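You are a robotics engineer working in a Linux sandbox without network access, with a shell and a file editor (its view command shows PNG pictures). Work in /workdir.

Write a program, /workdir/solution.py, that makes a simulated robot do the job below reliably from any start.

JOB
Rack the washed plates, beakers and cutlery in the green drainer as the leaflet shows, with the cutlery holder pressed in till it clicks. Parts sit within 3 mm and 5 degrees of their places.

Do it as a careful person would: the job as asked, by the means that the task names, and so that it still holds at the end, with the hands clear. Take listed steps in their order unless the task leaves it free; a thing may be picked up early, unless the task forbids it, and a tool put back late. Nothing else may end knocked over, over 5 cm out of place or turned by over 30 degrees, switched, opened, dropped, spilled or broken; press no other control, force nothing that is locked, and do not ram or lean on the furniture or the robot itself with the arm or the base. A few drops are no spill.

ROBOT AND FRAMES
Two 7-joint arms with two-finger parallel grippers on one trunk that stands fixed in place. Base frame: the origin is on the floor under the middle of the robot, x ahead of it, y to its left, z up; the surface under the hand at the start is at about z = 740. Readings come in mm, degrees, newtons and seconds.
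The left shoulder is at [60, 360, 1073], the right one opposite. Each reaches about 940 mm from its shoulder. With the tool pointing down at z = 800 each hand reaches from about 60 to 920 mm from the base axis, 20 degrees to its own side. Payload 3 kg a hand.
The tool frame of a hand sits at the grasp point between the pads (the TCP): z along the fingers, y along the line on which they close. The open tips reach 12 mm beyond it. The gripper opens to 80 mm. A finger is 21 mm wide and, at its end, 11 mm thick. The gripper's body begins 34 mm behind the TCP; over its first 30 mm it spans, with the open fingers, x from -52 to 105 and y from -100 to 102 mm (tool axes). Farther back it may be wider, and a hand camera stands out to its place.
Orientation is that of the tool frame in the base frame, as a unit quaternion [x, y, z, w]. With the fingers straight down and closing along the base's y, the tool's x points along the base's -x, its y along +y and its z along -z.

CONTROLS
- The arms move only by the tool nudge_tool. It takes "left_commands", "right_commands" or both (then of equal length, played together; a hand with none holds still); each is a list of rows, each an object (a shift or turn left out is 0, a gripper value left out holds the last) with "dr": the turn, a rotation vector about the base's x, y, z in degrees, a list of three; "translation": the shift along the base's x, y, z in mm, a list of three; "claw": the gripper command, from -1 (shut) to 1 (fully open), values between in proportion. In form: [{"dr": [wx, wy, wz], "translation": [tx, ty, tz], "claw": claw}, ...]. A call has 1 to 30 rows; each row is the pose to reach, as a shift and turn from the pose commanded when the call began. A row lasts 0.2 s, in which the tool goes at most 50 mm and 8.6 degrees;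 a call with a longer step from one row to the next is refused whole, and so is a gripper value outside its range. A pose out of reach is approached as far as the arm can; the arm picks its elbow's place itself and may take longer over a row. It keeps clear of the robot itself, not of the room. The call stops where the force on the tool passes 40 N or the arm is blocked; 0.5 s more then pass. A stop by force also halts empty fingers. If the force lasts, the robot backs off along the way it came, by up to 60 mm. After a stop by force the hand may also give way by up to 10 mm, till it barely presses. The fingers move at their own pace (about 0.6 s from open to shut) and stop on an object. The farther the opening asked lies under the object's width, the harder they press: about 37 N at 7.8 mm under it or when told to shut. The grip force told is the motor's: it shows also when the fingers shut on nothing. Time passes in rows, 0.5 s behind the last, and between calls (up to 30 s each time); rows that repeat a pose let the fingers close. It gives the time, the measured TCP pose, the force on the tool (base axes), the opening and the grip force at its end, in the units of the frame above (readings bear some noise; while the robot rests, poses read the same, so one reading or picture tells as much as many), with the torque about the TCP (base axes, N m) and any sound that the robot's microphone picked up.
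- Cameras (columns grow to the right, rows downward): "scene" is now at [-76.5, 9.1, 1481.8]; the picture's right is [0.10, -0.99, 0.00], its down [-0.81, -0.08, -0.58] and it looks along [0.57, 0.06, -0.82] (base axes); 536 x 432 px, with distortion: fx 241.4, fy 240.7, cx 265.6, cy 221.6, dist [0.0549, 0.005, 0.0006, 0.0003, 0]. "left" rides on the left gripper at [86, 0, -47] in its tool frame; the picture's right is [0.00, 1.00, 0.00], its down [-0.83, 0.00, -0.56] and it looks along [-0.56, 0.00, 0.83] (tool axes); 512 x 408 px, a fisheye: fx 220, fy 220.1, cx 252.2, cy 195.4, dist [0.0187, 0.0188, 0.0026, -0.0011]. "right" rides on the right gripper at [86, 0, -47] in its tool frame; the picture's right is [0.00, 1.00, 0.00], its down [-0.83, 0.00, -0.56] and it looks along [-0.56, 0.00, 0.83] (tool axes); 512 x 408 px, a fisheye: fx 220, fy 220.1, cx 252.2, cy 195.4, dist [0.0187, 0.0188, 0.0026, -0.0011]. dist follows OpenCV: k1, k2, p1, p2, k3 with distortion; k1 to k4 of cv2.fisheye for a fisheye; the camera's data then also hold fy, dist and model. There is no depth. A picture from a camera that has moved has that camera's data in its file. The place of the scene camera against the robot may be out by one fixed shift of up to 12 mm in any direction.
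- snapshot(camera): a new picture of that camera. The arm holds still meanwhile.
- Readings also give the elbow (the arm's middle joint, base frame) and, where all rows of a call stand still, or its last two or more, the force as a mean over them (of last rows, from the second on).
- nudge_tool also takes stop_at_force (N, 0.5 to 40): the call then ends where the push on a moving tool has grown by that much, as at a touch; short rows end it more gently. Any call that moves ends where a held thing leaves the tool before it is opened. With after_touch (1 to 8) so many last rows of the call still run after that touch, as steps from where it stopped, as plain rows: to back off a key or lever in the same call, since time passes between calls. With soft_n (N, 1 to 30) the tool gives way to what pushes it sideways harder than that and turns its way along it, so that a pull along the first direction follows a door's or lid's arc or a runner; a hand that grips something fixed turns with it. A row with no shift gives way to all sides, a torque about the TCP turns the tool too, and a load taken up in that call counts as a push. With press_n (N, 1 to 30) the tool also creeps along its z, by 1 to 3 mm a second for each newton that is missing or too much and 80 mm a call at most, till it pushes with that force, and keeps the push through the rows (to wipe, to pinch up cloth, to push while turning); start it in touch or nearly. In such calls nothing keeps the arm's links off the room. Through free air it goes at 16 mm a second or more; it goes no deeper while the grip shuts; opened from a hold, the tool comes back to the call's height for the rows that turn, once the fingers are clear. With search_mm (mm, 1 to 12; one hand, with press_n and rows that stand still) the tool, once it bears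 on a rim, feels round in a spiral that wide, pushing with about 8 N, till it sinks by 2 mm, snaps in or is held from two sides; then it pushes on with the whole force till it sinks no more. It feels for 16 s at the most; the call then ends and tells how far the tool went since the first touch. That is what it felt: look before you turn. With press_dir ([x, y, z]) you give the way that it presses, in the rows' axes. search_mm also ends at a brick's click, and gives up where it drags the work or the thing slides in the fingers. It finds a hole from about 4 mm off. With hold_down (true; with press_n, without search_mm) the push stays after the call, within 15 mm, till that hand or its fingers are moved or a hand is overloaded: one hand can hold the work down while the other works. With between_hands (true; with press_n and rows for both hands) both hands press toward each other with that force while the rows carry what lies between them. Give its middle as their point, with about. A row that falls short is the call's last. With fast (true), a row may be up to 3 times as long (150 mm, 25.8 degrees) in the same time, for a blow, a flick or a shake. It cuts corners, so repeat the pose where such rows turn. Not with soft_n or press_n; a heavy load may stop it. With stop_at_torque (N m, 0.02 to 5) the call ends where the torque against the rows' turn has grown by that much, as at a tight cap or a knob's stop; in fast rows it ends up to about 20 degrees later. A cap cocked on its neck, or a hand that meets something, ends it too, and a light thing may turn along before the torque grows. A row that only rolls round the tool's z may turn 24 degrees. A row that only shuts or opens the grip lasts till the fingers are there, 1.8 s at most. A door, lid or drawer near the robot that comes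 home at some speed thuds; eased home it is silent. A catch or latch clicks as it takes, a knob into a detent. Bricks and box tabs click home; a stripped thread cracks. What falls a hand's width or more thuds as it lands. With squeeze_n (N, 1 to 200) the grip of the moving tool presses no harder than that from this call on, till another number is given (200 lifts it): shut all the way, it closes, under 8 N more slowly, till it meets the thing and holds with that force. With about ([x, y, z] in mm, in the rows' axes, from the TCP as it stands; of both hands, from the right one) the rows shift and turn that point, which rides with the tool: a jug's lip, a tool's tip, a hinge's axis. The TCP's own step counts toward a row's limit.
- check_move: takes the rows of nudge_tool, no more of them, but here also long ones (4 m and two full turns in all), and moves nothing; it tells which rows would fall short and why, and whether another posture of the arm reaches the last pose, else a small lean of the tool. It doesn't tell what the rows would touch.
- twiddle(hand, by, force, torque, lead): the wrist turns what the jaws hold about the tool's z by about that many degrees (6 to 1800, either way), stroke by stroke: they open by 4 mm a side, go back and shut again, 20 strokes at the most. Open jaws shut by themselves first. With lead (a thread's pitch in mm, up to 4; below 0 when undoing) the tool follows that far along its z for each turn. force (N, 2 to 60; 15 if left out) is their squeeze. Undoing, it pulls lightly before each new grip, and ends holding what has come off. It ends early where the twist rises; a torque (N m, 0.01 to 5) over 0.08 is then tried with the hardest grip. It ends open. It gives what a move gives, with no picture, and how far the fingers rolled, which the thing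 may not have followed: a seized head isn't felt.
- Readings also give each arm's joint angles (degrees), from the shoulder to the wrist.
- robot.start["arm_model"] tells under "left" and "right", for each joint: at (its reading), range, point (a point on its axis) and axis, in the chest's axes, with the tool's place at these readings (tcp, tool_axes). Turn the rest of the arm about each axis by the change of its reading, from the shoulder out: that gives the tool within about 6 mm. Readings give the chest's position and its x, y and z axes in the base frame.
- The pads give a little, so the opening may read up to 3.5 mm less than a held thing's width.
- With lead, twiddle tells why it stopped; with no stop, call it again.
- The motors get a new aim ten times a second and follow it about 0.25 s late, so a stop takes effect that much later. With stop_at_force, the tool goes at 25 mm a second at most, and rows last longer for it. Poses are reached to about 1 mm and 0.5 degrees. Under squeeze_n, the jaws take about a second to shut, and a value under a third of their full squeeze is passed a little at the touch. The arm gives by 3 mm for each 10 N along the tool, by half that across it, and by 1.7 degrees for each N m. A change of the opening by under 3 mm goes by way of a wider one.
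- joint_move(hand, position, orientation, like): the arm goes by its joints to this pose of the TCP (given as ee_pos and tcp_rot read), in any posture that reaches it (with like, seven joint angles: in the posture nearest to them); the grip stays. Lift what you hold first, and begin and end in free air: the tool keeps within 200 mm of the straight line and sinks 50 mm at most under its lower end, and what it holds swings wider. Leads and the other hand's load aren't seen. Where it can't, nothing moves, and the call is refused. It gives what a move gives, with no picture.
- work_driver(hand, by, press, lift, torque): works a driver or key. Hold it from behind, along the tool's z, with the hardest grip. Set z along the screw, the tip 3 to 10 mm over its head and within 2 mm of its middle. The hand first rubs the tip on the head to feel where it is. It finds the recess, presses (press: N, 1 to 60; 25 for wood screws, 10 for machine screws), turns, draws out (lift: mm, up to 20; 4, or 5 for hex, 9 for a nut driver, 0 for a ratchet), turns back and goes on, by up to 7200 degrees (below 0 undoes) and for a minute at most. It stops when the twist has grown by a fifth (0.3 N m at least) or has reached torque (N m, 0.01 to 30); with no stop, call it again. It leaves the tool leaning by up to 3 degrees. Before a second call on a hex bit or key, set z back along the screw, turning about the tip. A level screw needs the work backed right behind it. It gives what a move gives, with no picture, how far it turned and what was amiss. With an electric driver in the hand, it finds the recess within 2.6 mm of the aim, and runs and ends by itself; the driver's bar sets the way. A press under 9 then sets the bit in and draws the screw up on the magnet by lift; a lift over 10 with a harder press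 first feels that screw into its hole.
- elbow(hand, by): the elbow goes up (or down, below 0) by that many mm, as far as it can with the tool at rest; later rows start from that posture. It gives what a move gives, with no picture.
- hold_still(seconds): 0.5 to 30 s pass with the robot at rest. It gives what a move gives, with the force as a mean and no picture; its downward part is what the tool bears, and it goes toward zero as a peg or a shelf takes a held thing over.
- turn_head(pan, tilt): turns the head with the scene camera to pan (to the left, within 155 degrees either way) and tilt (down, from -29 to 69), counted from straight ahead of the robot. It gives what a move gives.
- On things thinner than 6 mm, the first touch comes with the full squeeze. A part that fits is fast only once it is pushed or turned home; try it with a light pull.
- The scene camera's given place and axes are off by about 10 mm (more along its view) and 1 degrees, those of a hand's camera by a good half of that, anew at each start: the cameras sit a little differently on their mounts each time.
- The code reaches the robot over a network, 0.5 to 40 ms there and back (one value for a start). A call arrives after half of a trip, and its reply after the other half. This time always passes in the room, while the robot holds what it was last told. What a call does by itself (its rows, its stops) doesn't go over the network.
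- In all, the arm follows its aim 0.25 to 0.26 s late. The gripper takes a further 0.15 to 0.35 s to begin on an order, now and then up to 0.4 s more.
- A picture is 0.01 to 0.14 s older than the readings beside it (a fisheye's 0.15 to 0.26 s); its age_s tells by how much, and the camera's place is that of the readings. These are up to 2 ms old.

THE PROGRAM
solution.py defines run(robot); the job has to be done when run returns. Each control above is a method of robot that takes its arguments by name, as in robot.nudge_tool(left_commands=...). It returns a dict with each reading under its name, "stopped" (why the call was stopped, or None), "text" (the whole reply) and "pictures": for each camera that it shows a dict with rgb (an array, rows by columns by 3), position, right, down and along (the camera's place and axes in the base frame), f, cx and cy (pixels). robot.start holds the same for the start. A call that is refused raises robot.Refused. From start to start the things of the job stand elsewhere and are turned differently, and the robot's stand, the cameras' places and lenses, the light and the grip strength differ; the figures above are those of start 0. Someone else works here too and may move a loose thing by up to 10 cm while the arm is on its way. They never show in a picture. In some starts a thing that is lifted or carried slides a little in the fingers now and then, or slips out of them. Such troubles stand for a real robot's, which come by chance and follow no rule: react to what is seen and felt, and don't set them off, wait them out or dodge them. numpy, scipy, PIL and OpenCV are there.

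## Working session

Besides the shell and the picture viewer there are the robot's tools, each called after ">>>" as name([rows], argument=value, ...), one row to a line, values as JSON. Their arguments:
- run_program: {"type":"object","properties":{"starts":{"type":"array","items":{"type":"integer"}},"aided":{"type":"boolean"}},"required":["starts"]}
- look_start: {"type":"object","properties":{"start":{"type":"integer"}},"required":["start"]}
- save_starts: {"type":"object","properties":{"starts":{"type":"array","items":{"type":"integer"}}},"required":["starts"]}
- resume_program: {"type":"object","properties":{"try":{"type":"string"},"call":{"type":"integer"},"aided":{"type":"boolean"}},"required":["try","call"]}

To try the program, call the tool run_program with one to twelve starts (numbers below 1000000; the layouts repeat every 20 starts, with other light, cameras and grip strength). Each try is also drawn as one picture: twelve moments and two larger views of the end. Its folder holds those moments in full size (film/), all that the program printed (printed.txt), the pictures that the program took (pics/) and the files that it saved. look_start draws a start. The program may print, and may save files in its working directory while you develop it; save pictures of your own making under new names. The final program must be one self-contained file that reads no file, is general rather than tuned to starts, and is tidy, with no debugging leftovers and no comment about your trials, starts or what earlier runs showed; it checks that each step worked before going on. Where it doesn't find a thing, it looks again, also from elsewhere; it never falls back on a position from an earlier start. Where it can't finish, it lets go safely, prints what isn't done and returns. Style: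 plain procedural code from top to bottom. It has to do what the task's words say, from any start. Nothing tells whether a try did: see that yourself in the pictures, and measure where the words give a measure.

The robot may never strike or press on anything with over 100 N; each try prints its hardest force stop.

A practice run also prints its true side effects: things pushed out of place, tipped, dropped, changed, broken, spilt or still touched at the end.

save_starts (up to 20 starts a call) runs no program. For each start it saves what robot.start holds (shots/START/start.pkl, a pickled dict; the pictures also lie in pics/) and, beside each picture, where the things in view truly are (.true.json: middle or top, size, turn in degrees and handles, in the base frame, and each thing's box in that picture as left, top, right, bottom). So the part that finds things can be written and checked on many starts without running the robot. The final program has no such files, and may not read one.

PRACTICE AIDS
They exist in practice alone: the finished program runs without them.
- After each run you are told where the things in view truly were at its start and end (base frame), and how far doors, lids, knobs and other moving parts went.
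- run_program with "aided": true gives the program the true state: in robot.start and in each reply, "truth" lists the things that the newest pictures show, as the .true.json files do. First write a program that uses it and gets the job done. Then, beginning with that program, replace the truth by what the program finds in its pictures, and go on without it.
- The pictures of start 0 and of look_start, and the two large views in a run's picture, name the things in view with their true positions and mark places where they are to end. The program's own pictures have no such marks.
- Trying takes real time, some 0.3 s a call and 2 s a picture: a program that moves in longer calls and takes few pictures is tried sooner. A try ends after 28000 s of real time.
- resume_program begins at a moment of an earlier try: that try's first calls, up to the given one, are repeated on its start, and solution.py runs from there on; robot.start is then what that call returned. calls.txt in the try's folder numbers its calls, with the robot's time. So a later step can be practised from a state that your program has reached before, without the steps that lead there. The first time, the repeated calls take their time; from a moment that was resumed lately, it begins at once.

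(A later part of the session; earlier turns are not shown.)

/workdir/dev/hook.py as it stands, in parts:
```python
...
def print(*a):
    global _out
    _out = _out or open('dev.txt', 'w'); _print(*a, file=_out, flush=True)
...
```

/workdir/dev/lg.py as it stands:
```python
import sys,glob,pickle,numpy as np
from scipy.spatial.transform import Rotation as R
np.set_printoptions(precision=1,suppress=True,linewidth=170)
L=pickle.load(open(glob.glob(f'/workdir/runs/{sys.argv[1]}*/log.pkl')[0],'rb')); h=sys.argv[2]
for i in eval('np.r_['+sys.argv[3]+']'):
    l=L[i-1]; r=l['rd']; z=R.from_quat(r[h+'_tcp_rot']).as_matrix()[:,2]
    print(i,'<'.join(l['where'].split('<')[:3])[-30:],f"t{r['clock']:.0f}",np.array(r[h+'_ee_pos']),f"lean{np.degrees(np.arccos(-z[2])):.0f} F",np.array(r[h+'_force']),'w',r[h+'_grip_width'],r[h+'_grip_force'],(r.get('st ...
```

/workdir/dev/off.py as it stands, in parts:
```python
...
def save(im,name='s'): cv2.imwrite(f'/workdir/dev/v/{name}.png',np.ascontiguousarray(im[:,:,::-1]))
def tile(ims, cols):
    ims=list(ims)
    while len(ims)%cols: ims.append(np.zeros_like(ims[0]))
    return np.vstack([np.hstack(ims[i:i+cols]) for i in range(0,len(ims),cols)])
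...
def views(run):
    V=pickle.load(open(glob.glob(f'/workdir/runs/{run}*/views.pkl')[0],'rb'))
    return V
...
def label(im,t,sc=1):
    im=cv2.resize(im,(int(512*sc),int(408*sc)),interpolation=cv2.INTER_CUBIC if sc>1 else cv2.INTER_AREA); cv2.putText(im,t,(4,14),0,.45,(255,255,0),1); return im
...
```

View /workdir/dev/v/s.png

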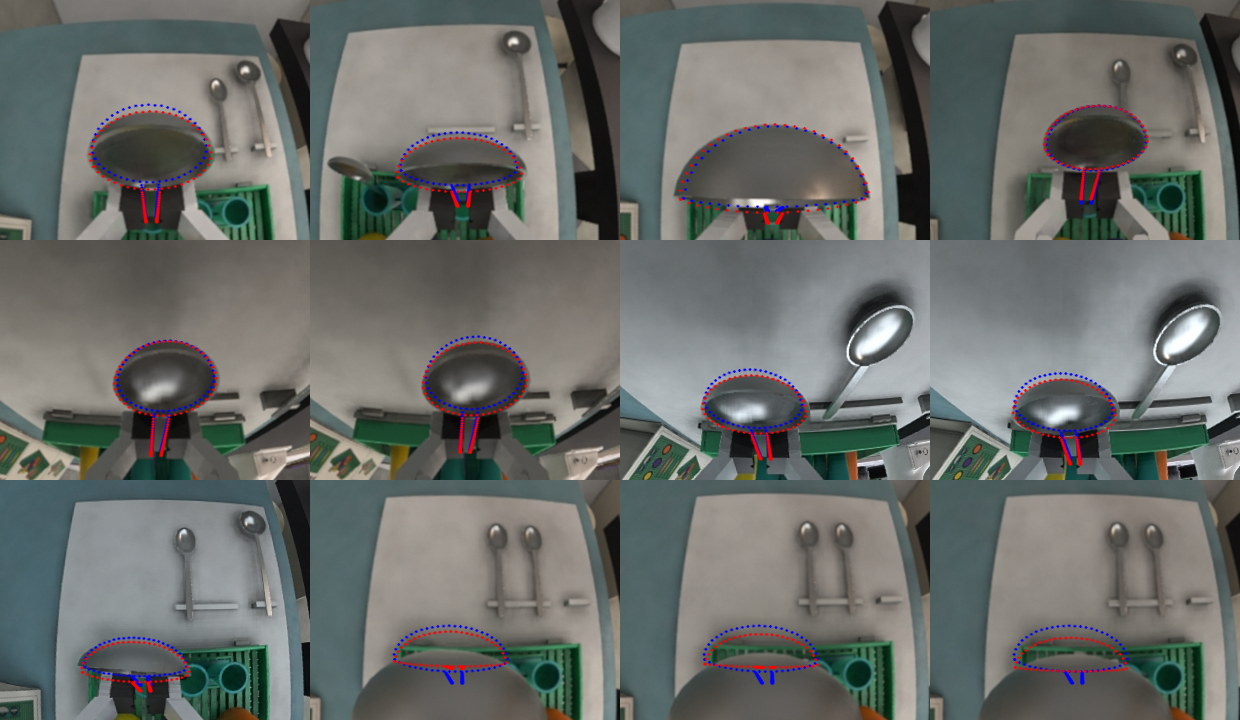

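```bash
cd /workdir; python - <<'E'
exec(open('/workdir/dev/off.py').read())
ims=[]
for r,tag,ks in (('022_start117','yellow beaker look<find',(0,5)),('022_start118','yellow beaker',(0,1)),('022_start113','cutlery holder',(0,1))):
    V=views(r); I=[i for i,v in enumerate(V) if v['tag'].startswith(tag)]
    ims+=[label(V[I[k]]['rgb'],f"{r[-3:]} {I[k]} {V[I[k]]['tag']}",.9) for k in ks]
    if '117' in r:
        for i in I[:7]: print(i,V[i]['call'],[(t['centre'],t['tilt']) for t in V[i]['truth'] if t['name']=='beaker' and t['centre'][0]>600])
save(tile(ims,3))
E
python dev/lg.py 022_start118 right 128:139; python dev/lg.py 022_start113 right 174:182
```

```text
26 115 [([706.0, -37.0, 787.0], 15), ([641.0, -386.0, 791.0], 0), ([733.0, -154.0, 766.0], 94)]
27 119 [([706.0, -37.0, 787.0], 15), ([641.0, -386.0, 791.0], 0), ([733.0, -154.0, 766.0], 94)]
28 123 [([706.0, -37.0, 787.0], 15), ([641.0, -386.0, 791.0], 0), ([733.0, -154.0, 766.0], 94)]
29 127 [([706.0, -37.0, 787.0], 15), ([641.0, -386.0, 791.0], 0), ([733.0, -154.0, 766.0], 94)]
30 131 [([706.0, -37.0, 787.0], 15), ([641.0, -386.0, 791.0], 0), ([733.0, -154.0, 766.0], 94)]
31 135 [([706.0, -37.0, 787.0], 15), ([641.0, -386.0, 791.0], 0), ([733.0, -154.0, 766.0], 94)]
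34 155 [([706.0, -37.0, 787.0], 15), ([641.0, -386.0, 791.0], 0), ([750.0, -170.0, 766.0], 94)]
128 snap<snap<look t251 [663.6  25.  929.9] lean4 F [0.  0.4 0.3] w 80.0 0.1 
129 send<follow<travel t262 [661.7  58.4 848.8] lean34 F [ 0.  -0.2 -0.2] w 74.1 0.1 
130 snap<snap<take t262 [661.7  58.4 848.8] lean34 F [ 0.  -0.2 -0.2] w 74.1 0.1 
131 send<follow<take t264 [682.3  40.9 822.3] lean46 F [-0.3 -0.8 -0.4] w 74.1 0.0 
132 send<follow<settle t265 [682.   42.  822.3] lean46 F [-0.1 -0.6  0.1] w 74.1 0.1 
133 send<follow<settle t266 [682.6  42.4 820.5] lean47 F [ 0.1  0.3 -0.3] w 74.1 0.1 
134 send<follow<settle t267 [682.8  42.4 821.3] lean46 F [ 0.3 -0.3 -1.1] w 74.1 0.1 
135 send<follow<take t269 [691.1  54.4 808.5] lean46 F [0.  0.  0.2] w 74.1 0.0 in row 6 (right hand): the force
136 send<set_opening<recover t270 [691.3  54.1 808.4] lean46 F [-0.4 -0.7  0.7] w 79.9 0.1 
137 send<follow<recover t272 [663.2  22.1 849.4] lean46 F [0.2 0.2 0.4] w 79.9 0.0 
138 send<follow<travel t277 [659.   25.7 899.5] lean24 F [0.7 0.1 0.9] w 79.9 0.0 
174 send<follow<travel t336 [ 427.  -491.2  814. ] lean48 F [-0.6  0.4  0.5] w 76.0 0.0 
175 snap<snap<take t336 [ 427.  -491.2  814. ] lean48 F [-0.6  0.4  0.5] w 76.0 0.0 
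176 send<follow<take t338 [ 433.2 -470.   792.4] lean49 F [ 0.2  0.2 -0.1] w 76.0 0.0 
177 send<follow<take t339 [ 438.3 -459.3  781.8] lean49 F [ 0.7 -0.8  0.2] w 76.0 0.0 in row 5 (right hand): the force
178 send<set_opening<recover t340 [ 438.2 -459.4  781.8] lean49 F [-1.  -0.7  0. ] w 80.0 0.0 
179 send<follow<recover t342 [ 421.9 -502.1  821.1] lean49 F [0.6 0.1 0.4] w 80.0 0.0 
180 send<follow<travel t347 [ 456.6 -421.3  914. ] lean19 F [ 0.2 -0.5 -0.5] w 80.0 0.0 
181 snap<snap<look t347 [ 456.6 -421.3  914. ] lean19 F [ 0.2 -0.5 -0.5] w 80.0 0.0 
```

View /workdir/dev/v/s.png

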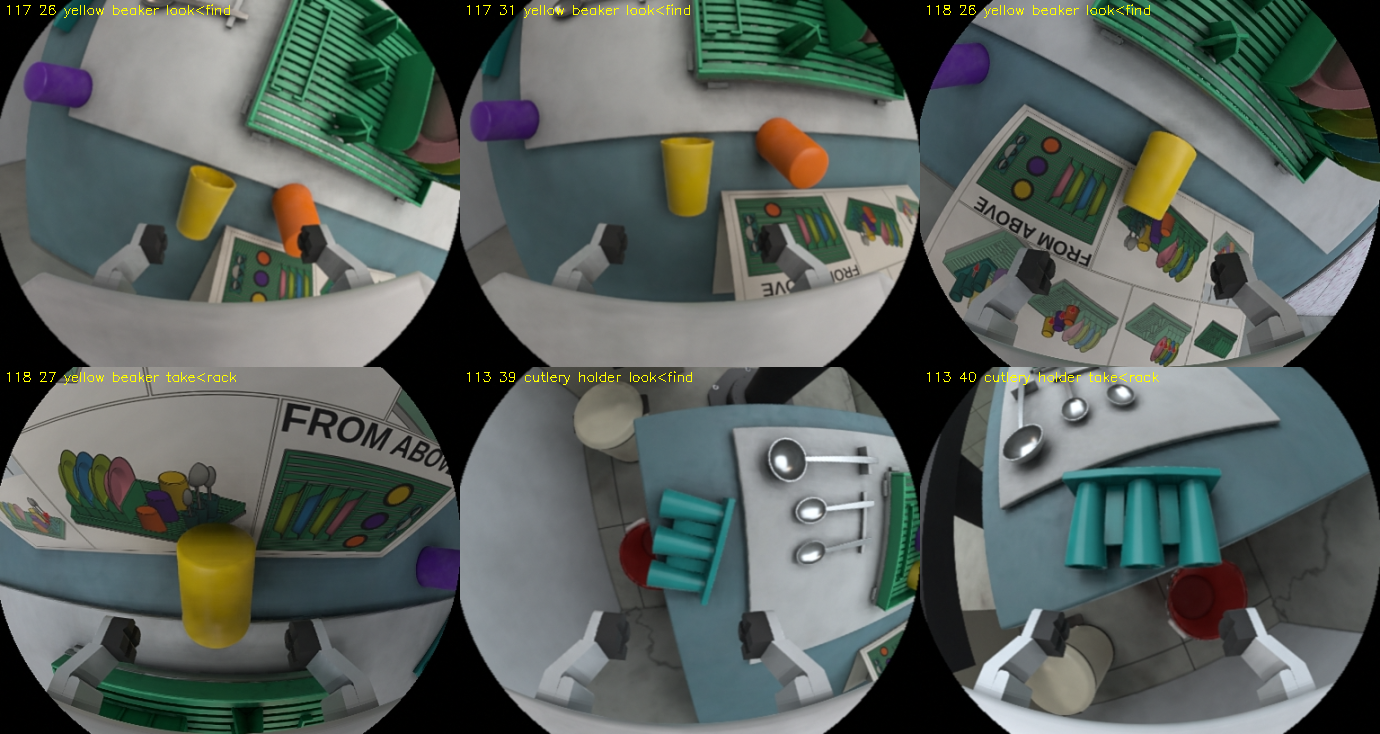

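```bash
cd /workdir; grep -B3 -A2 -E "stopped in|does not go" runs/022_start105/dev.txt | head -16 | cut -c1-190;  grep -B3 -A3 "stopped in" runs/022_start118/dev.txt | cut -c1-190; grep -B2 -A5 "did not click" runs/022_start102/dev.txt | cut -c1-190
```

```text
== pink plate call 85 t 165
   grasp left at [326.7 408.6 761.6] tilt 1/-38 tool [  0.7   0.9 -32. ] cost 0 comfort 46 0.6s
   hand: shift [ 1.4 -1.6  1.7] turn 0.4 w 4.4 err [ 0.4  0.2 -2.7] tilt 86.9/86
pink plate: it does not go down
   hand: shift [0.5 5.2 0.4] turn 5.2 w 2.7 err [-0.3 -1.1  1. ] tilt 92.6/91
   sits 8.0 5.8 s0.67 err [ 4.7 -6.8 -1.6] tilt 81.3/86
--
== orange beaker call 157 t 302
   grasp right at [675.3 -87.8 777.1] tilt 92/4 tool [-0.1  2.2  3.5] cost 59 comfort 113 6.7s
   >> 165 nudge_tool row 11 (right hand): the force on the tool passed its limit at 40 N 
orange beaker: stopped in row 11 (right hand): the force on the tool passed its limit at 40 N (the readings are from after the stop); the commanded pose is now the measured one
   grasp right at [672.7 -87.6 778.8] tilt 90/8 tool [ 0.  -0.2  8.5] cost 53 comfort 112 4.3s
   hand: shift [-1.1  0.4  3.7] turn 9.1 w 50.7 err [ 1.  -0.5  1.1] tilt 85.0/84
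--
far spoon: it is no longer where it was
   grasp right at [ 319.7 -384.8  758.9] tilt 90/-90 tool [28. -0. 90.] cost 0 comfort 52 0.1s
== second lime plate call 66 t 131
   grasp left at [364.4 345.2 762.1] tilt 1/83 tool [-0.7  0.1 29.9] cost 0 comfort 37 1.5s
   >> 75 nudge_tool row 8 (left hand): the force on the tool passed its limit at 40 N 
second lime plate: stopped in row 8 (left hand): the force on the tool passed its limit at 40 N (the readings are from after the stop); the commanded pose is now the measured one
   grasp left at [364.3 345.1 762.2] tilt 1/73 tool [-0.5  0.2 30.6] cost 0 comfort 37 0.7s
   hand: shift [ 2.1 -0.9  2.5] turn 0.6 w 4.5 err [ 0.8  0.1 -2.4] tilt 87.1/86
   sits 1.7 0.9 s0.84 err [-0.7  0.6  0.1] tilt 86.1/86
   >> 206 nudge_tool the right tool went since the first touch: [-0.2, 0.4, -6.2]
   >> 206 nudge_tool row 5 (right hand): it sank and bears again, or is held from two sides
cutlery holder: it did not click
   hand: shift [-0.1  0.1 -4. ] turn 0.4 w 31.4 err [ 1.   0.3 -0.3] tilt 0.3/3
   >> 216 nudge_tool the right tool went since the first touch: [2.1, 0.1, -4.4]
   >> 216 nudge_tool heard: snap
   >> 216 nudge_tool row 5 (right hand): it sank and bears again, or is held from two sides
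   sits 1.4 0.5 s0.82 err [ 0.1  0.9 -0.8] tilt 0.5/0
```

```bash
cd /workdir; python dev/lg.py 022_start105 right 160:167; python dev/lg.py 022_start118 left 69:77;  python dev/lg.py 022_start105 left 95:114; python dev/lg.py 022_start102 right 196:207; grep -A22 "== pink" runs/022_start105/dev.txt | tail -18 | cut -c1-150; grep -A9 "== orange" runs/022_start105/dev.txt | tail -5| cut -c1-150
```

```text
160 raise_elbow<travel<look t313 [ 365.1 -616.7 1080.6] lean0 F [-0.3 -0.5 -1. ] w 53.8 0.0 
161 snap<snap<look t313 [ 365.1 -616.7 1080.6] lean0 F [-0.3 -0.5 -1. ] w 53.8 0.0 
162 send<follow<travel t325 [ 365.3 -616.3 1080.7] lean0 F [-0.2  0.9  0.3] w 53.8 0.0 
163 send<follow<travel t330 [678.6 -87.9 835.9] lean2 F [ 0.4  0.4 -0.4] w 73.9 0.0 
164 snap<snap<take t330 [678.6 -87.9 835.9] lean2 F [ 0.4  0.4 -0.4] w 73.9 0.0 
165 send<follow<take t333 [ 677.9 -106.   800.9] lean53 F [ 0.3 -0.1  0.1] w 73.9 0.2 in row 11 (right hand): the forc
166 send<set_opening<recover t334 [ 677.9 -106.   800.8] lean53 F [ 0.  -0.1  0.5] w 80.1 0.2 
69 send<follow<travel t137 [365.5 399.3 825.4] lean1 F [0.3 0.5 0.5] w 44.1 0.2 
70 snap<snap<take t137 [365.5 399.3 825.4] lean1 F [0.3 0.5 0.5] w 44.1 0.2 
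71 send<follow<take t143 [333.1 397.  795.8] lean0 F [-0.3  0.2  0.1] w 44.1 0.0 
72 send<follow<settle t144 [334.3 395.4 794.4] lean0 F [-1.1 -0.8 -0.2] w 44.1 0.0 
73 send<follow<settle t145 [335.1 396.5 794.1] lean1 F [-0.5  0.5 -0.6] w 44.1 0.1 
74 send<follow<settle t146 [335.2 396.6 795.1] lean0 F [-0.5 -0.3 -0.1] w 44.1 0.2 
75 send<follow<take t148 [335.3 397.2 766. ] lean0 F [ 0.7 -0.1 -0.3] w 44.1 0.1 in row 8 (left hand): the force 
76 send<set_opening<recover t149 [335.5 396.9 766. ] lean0 F [-1.1 -0.2  0.1] w 50.3 0.1 
95 send<set_opening<take t185 [357.5 425.4 914.4] lean0 F [ 0.8 -0.3 -0.5] w 4.4 23.5 
96 send<follow<travel t190 [ 454.5  -47.3 1071.5] lean18 F [ 0.4 -0.1  0.1] w 4.4 24.0 
97 raise_elbow<travel<put t191 [ 454.7  -47.3 1071.6] lean18 F [-0.1  0.7 -0.9] w 4.4 23.9 
98 snap<snap<measure_in_hand t191 [ 454.7  -47.3 1071.6] lean18 F [-0.1  0.7 -0.9] w 4.4 23.9 
99 send<follow<put t194 [455.8 -40.7 987.3] lean18 F [ 0.1 -0.2 -0.2] w 2.7 24.0 
100 send<follow<settle t195 [456.4 -41.4 987.1] lean18 F [ 0.2 -0.1 -0.4] w 2.7 23.7 
101 send<follow<settle t196 [455.4 -41.7 986.9] lean18 F [-0.4 -0.2  0.3] w 2.7 24.3 
102 send<follow<put t198 [456.5 -46.  947.4] lean18 F [ 0.  -1.5  0.4] w 2.7 24.8 in row 11 (left hand): the force
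103 send<follow<recover t200 [ 456.7  -45.9 1027.6] lean18 F [ 0.8  0.3 -0.9] w 2.7 23.8 
104 send<follow<travel t202 [ 455.5  -45.2 1074. ] lean19 F [ 0.5 -0.7 -1. ] w 2.7 24.3 
105 raise_elbow<travel<put t203 [ 455.4  -45.2 1074. ] lean19 F [ 0.1  0.6 -0.3] w 2.7 24.1 
106 snap<snap<measure_in_hand t203 [ 455.4  -45.2 1074. ] lean19 F [ 0.1  0.6 -0.3] w 2.7 24.1 
107 send<follow<put t205 [456.6 -40.7 986.8] lean13 F [-0.3 -0.3  0.1] w 2.7 23.9 
108 send<follow<put t210 [456.3 -45.5 908.7] lean13 F [0.1 0.4 0.7] w 2.7 24.0 in row 18 (left hand): the force
109 send<set_opening<let_go t211 [456.3 -45.5 908.7] lean13 F [ 0.  -0.3  0.1] w 19.8 0.0 
110 send<follow<let_go t213 [457.2 -58.8 966.7] lean13 F [-0.1 -0.4 -0.2] w 19.8 0.1 
111 send<follow<travel t216 [449.2 -37.8 996.5] lean16 F [-0.7  0.2  0.2] w 19.8 0.0 
112 raise_elbow<travel<look t217 [449.  -37.  996.5] lean16 F [ 0.3  0.6 -0.3] w 19.8 0.1 
113 snap<snap<look t217 [449.  -37.  996.5] lean16 F [ 0.3  0.6 -0.3] w 19.8 0.1 
196 send<set_opening<take t381 [ 541.4 -212.7  817.8] lean1 F [-0.8 -0.3 -0.7] w 31.4 29.3 
197 send<follow<take t383 [ 541.  -212.5  887.5] lean1 F [-0.5 -0.2 -0.1] w 31.4 29.2 
198 send<follow<travel t386 [454.8 -55.  876. ] lean0 F [-0.4  0.6 -0.5] w 31.4 29.0 
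199 snap<snap<measure_in_hand t386 [454.8 -55.  876. ] lean0 F [-0.4  0.6 -0.5] w 31.4 29.0 
200 send<follow<put t387 [451.5 -58.  858.4] lean1 F [-0.2 -0.3 -0.9] w 31.4 28.7 
201 send<follow<settle t388 [453.4 -58.4 858.3] lean2 F [-0.1  0.6 -0.5] w 31.4 29.1 
202 send<follow<settle t389 [451.5 -58.  856.9] lean1 F [-0.4  0.8 -0.1] w 31.4 29.1 
203 send<follow<settle t390 [452.8 -57.9 856.8] lean1 F [1.1 0.6 0. ] w 31.4 29.2 
204 send<follow<settle t391 [452.5 -58.  857.5] lean2 F [0.2 0.1 0.8] w 31.4 28.4 
205 send<follow<put t392 [453.  -57.7 844. ] lean2 F [-0.7 -1.5 -1.8] w 31.4 29.4 in row 5 (right hand): the force
206 press_home<put<rack t398 [453.3 -57.3 836.7] lean2 F [-0.3 -0.8  1.4] w 31.4 29.1 in row 5 (right hand): it sank a
   sits 8.0 5.8 s0.67 err [ 4.7 -6.8 -1.6] tilt 81.3/86
   sits 2.4 2.8 s0.41 err [-1.9  0.7  0.4] tilt 87.9/86
== yellow beaker call 116 t 220
   grasp right at [ 680.6 -388.1  780.9] tilt 0/-12 tool [0.  0.1 0.9] cost 0 comfort 104 3.5s
   hand: shift [-0.1  0.7  0.8] turn 0.8 w 47.6 err [-0.2 -0.1 -0. ] tilt 0.9/0
   sits 0.2 0.2 s0.97 err [-0.8 -0.6 -0.1] tilt 0.2/0
== purple beaker call 134 t 260
   grasp right at [ 507.1 -320.7  790.8] tilt 0/170 tool [-0.  -0.3  3.1] cost 0 comfort 57 1.9s
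purple beaker: it is no longer where it was
   grasp right at [ 579.6 -356.6  791.1] tilt 1/160 tool [-0.4 -1.  -0.2] cost 0 comfort 71 3.3s
   hand: shift [0. 0. 0.] turn 0.6 w 48.4 err [-0.5  0.3 -0.7] tilt 0.4/0
   sits 0.3 0.5 s0.95 err [ 0.3 -0.   0. ] tilt 0.5/0
== orange beaker call 157 t 302
   grasp right at [675.3 -87.8 777.1] tilt 92/4 tool [-0.1  2.2  3.5] cost 59 comfort 113 6.7s
   >> 165 nudge_tool row 11 (right hand): the force on the tool passed its limit at 40 N 
orange beaker: stopped in row 11 (right hand): the force on the tool passed its limit at 40 N (the readings are from after the stop); the commanded po
   grasp right at [672.7 -87.6 778.8] tilt 90/8 tool [ 0.  -0.2  8.5] cost 53 comfort 112 4.3s
   hand: shift [-1.1  0.4  3.7] turn 9.1 w 50.7 err [ 1.  -0.5  1.1] tilt 85.0/84
   hand: shift [-1.1  0.4  3.7] turn 9.1 w 50.7 err [ 1.  -0.5  1.1] tilt 85.0/84
   grasp right at [ 699.6 -222.9  766.7] tilt 93/-168 tool [ 0.6 -2.9 11.5] cost 57 comfort 81 4.8s
   hand: shift [-0.8  0.5  1. ] turn 0.5 w 48.5 err [ 0.9 -0.7 -0.7] tilt 0.5/1
   grasp right at [ 698.8 -225.3  780.8] tilt 0/-84 tool [ 0.   0.  13.4] cost 0 comfort 114 1.8s
   hand: shift [-0.6  0.1  0.3] turn 0.6 w 48.2 err [-0.7 -0.4 -0.6] tilt 0.5/0
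```

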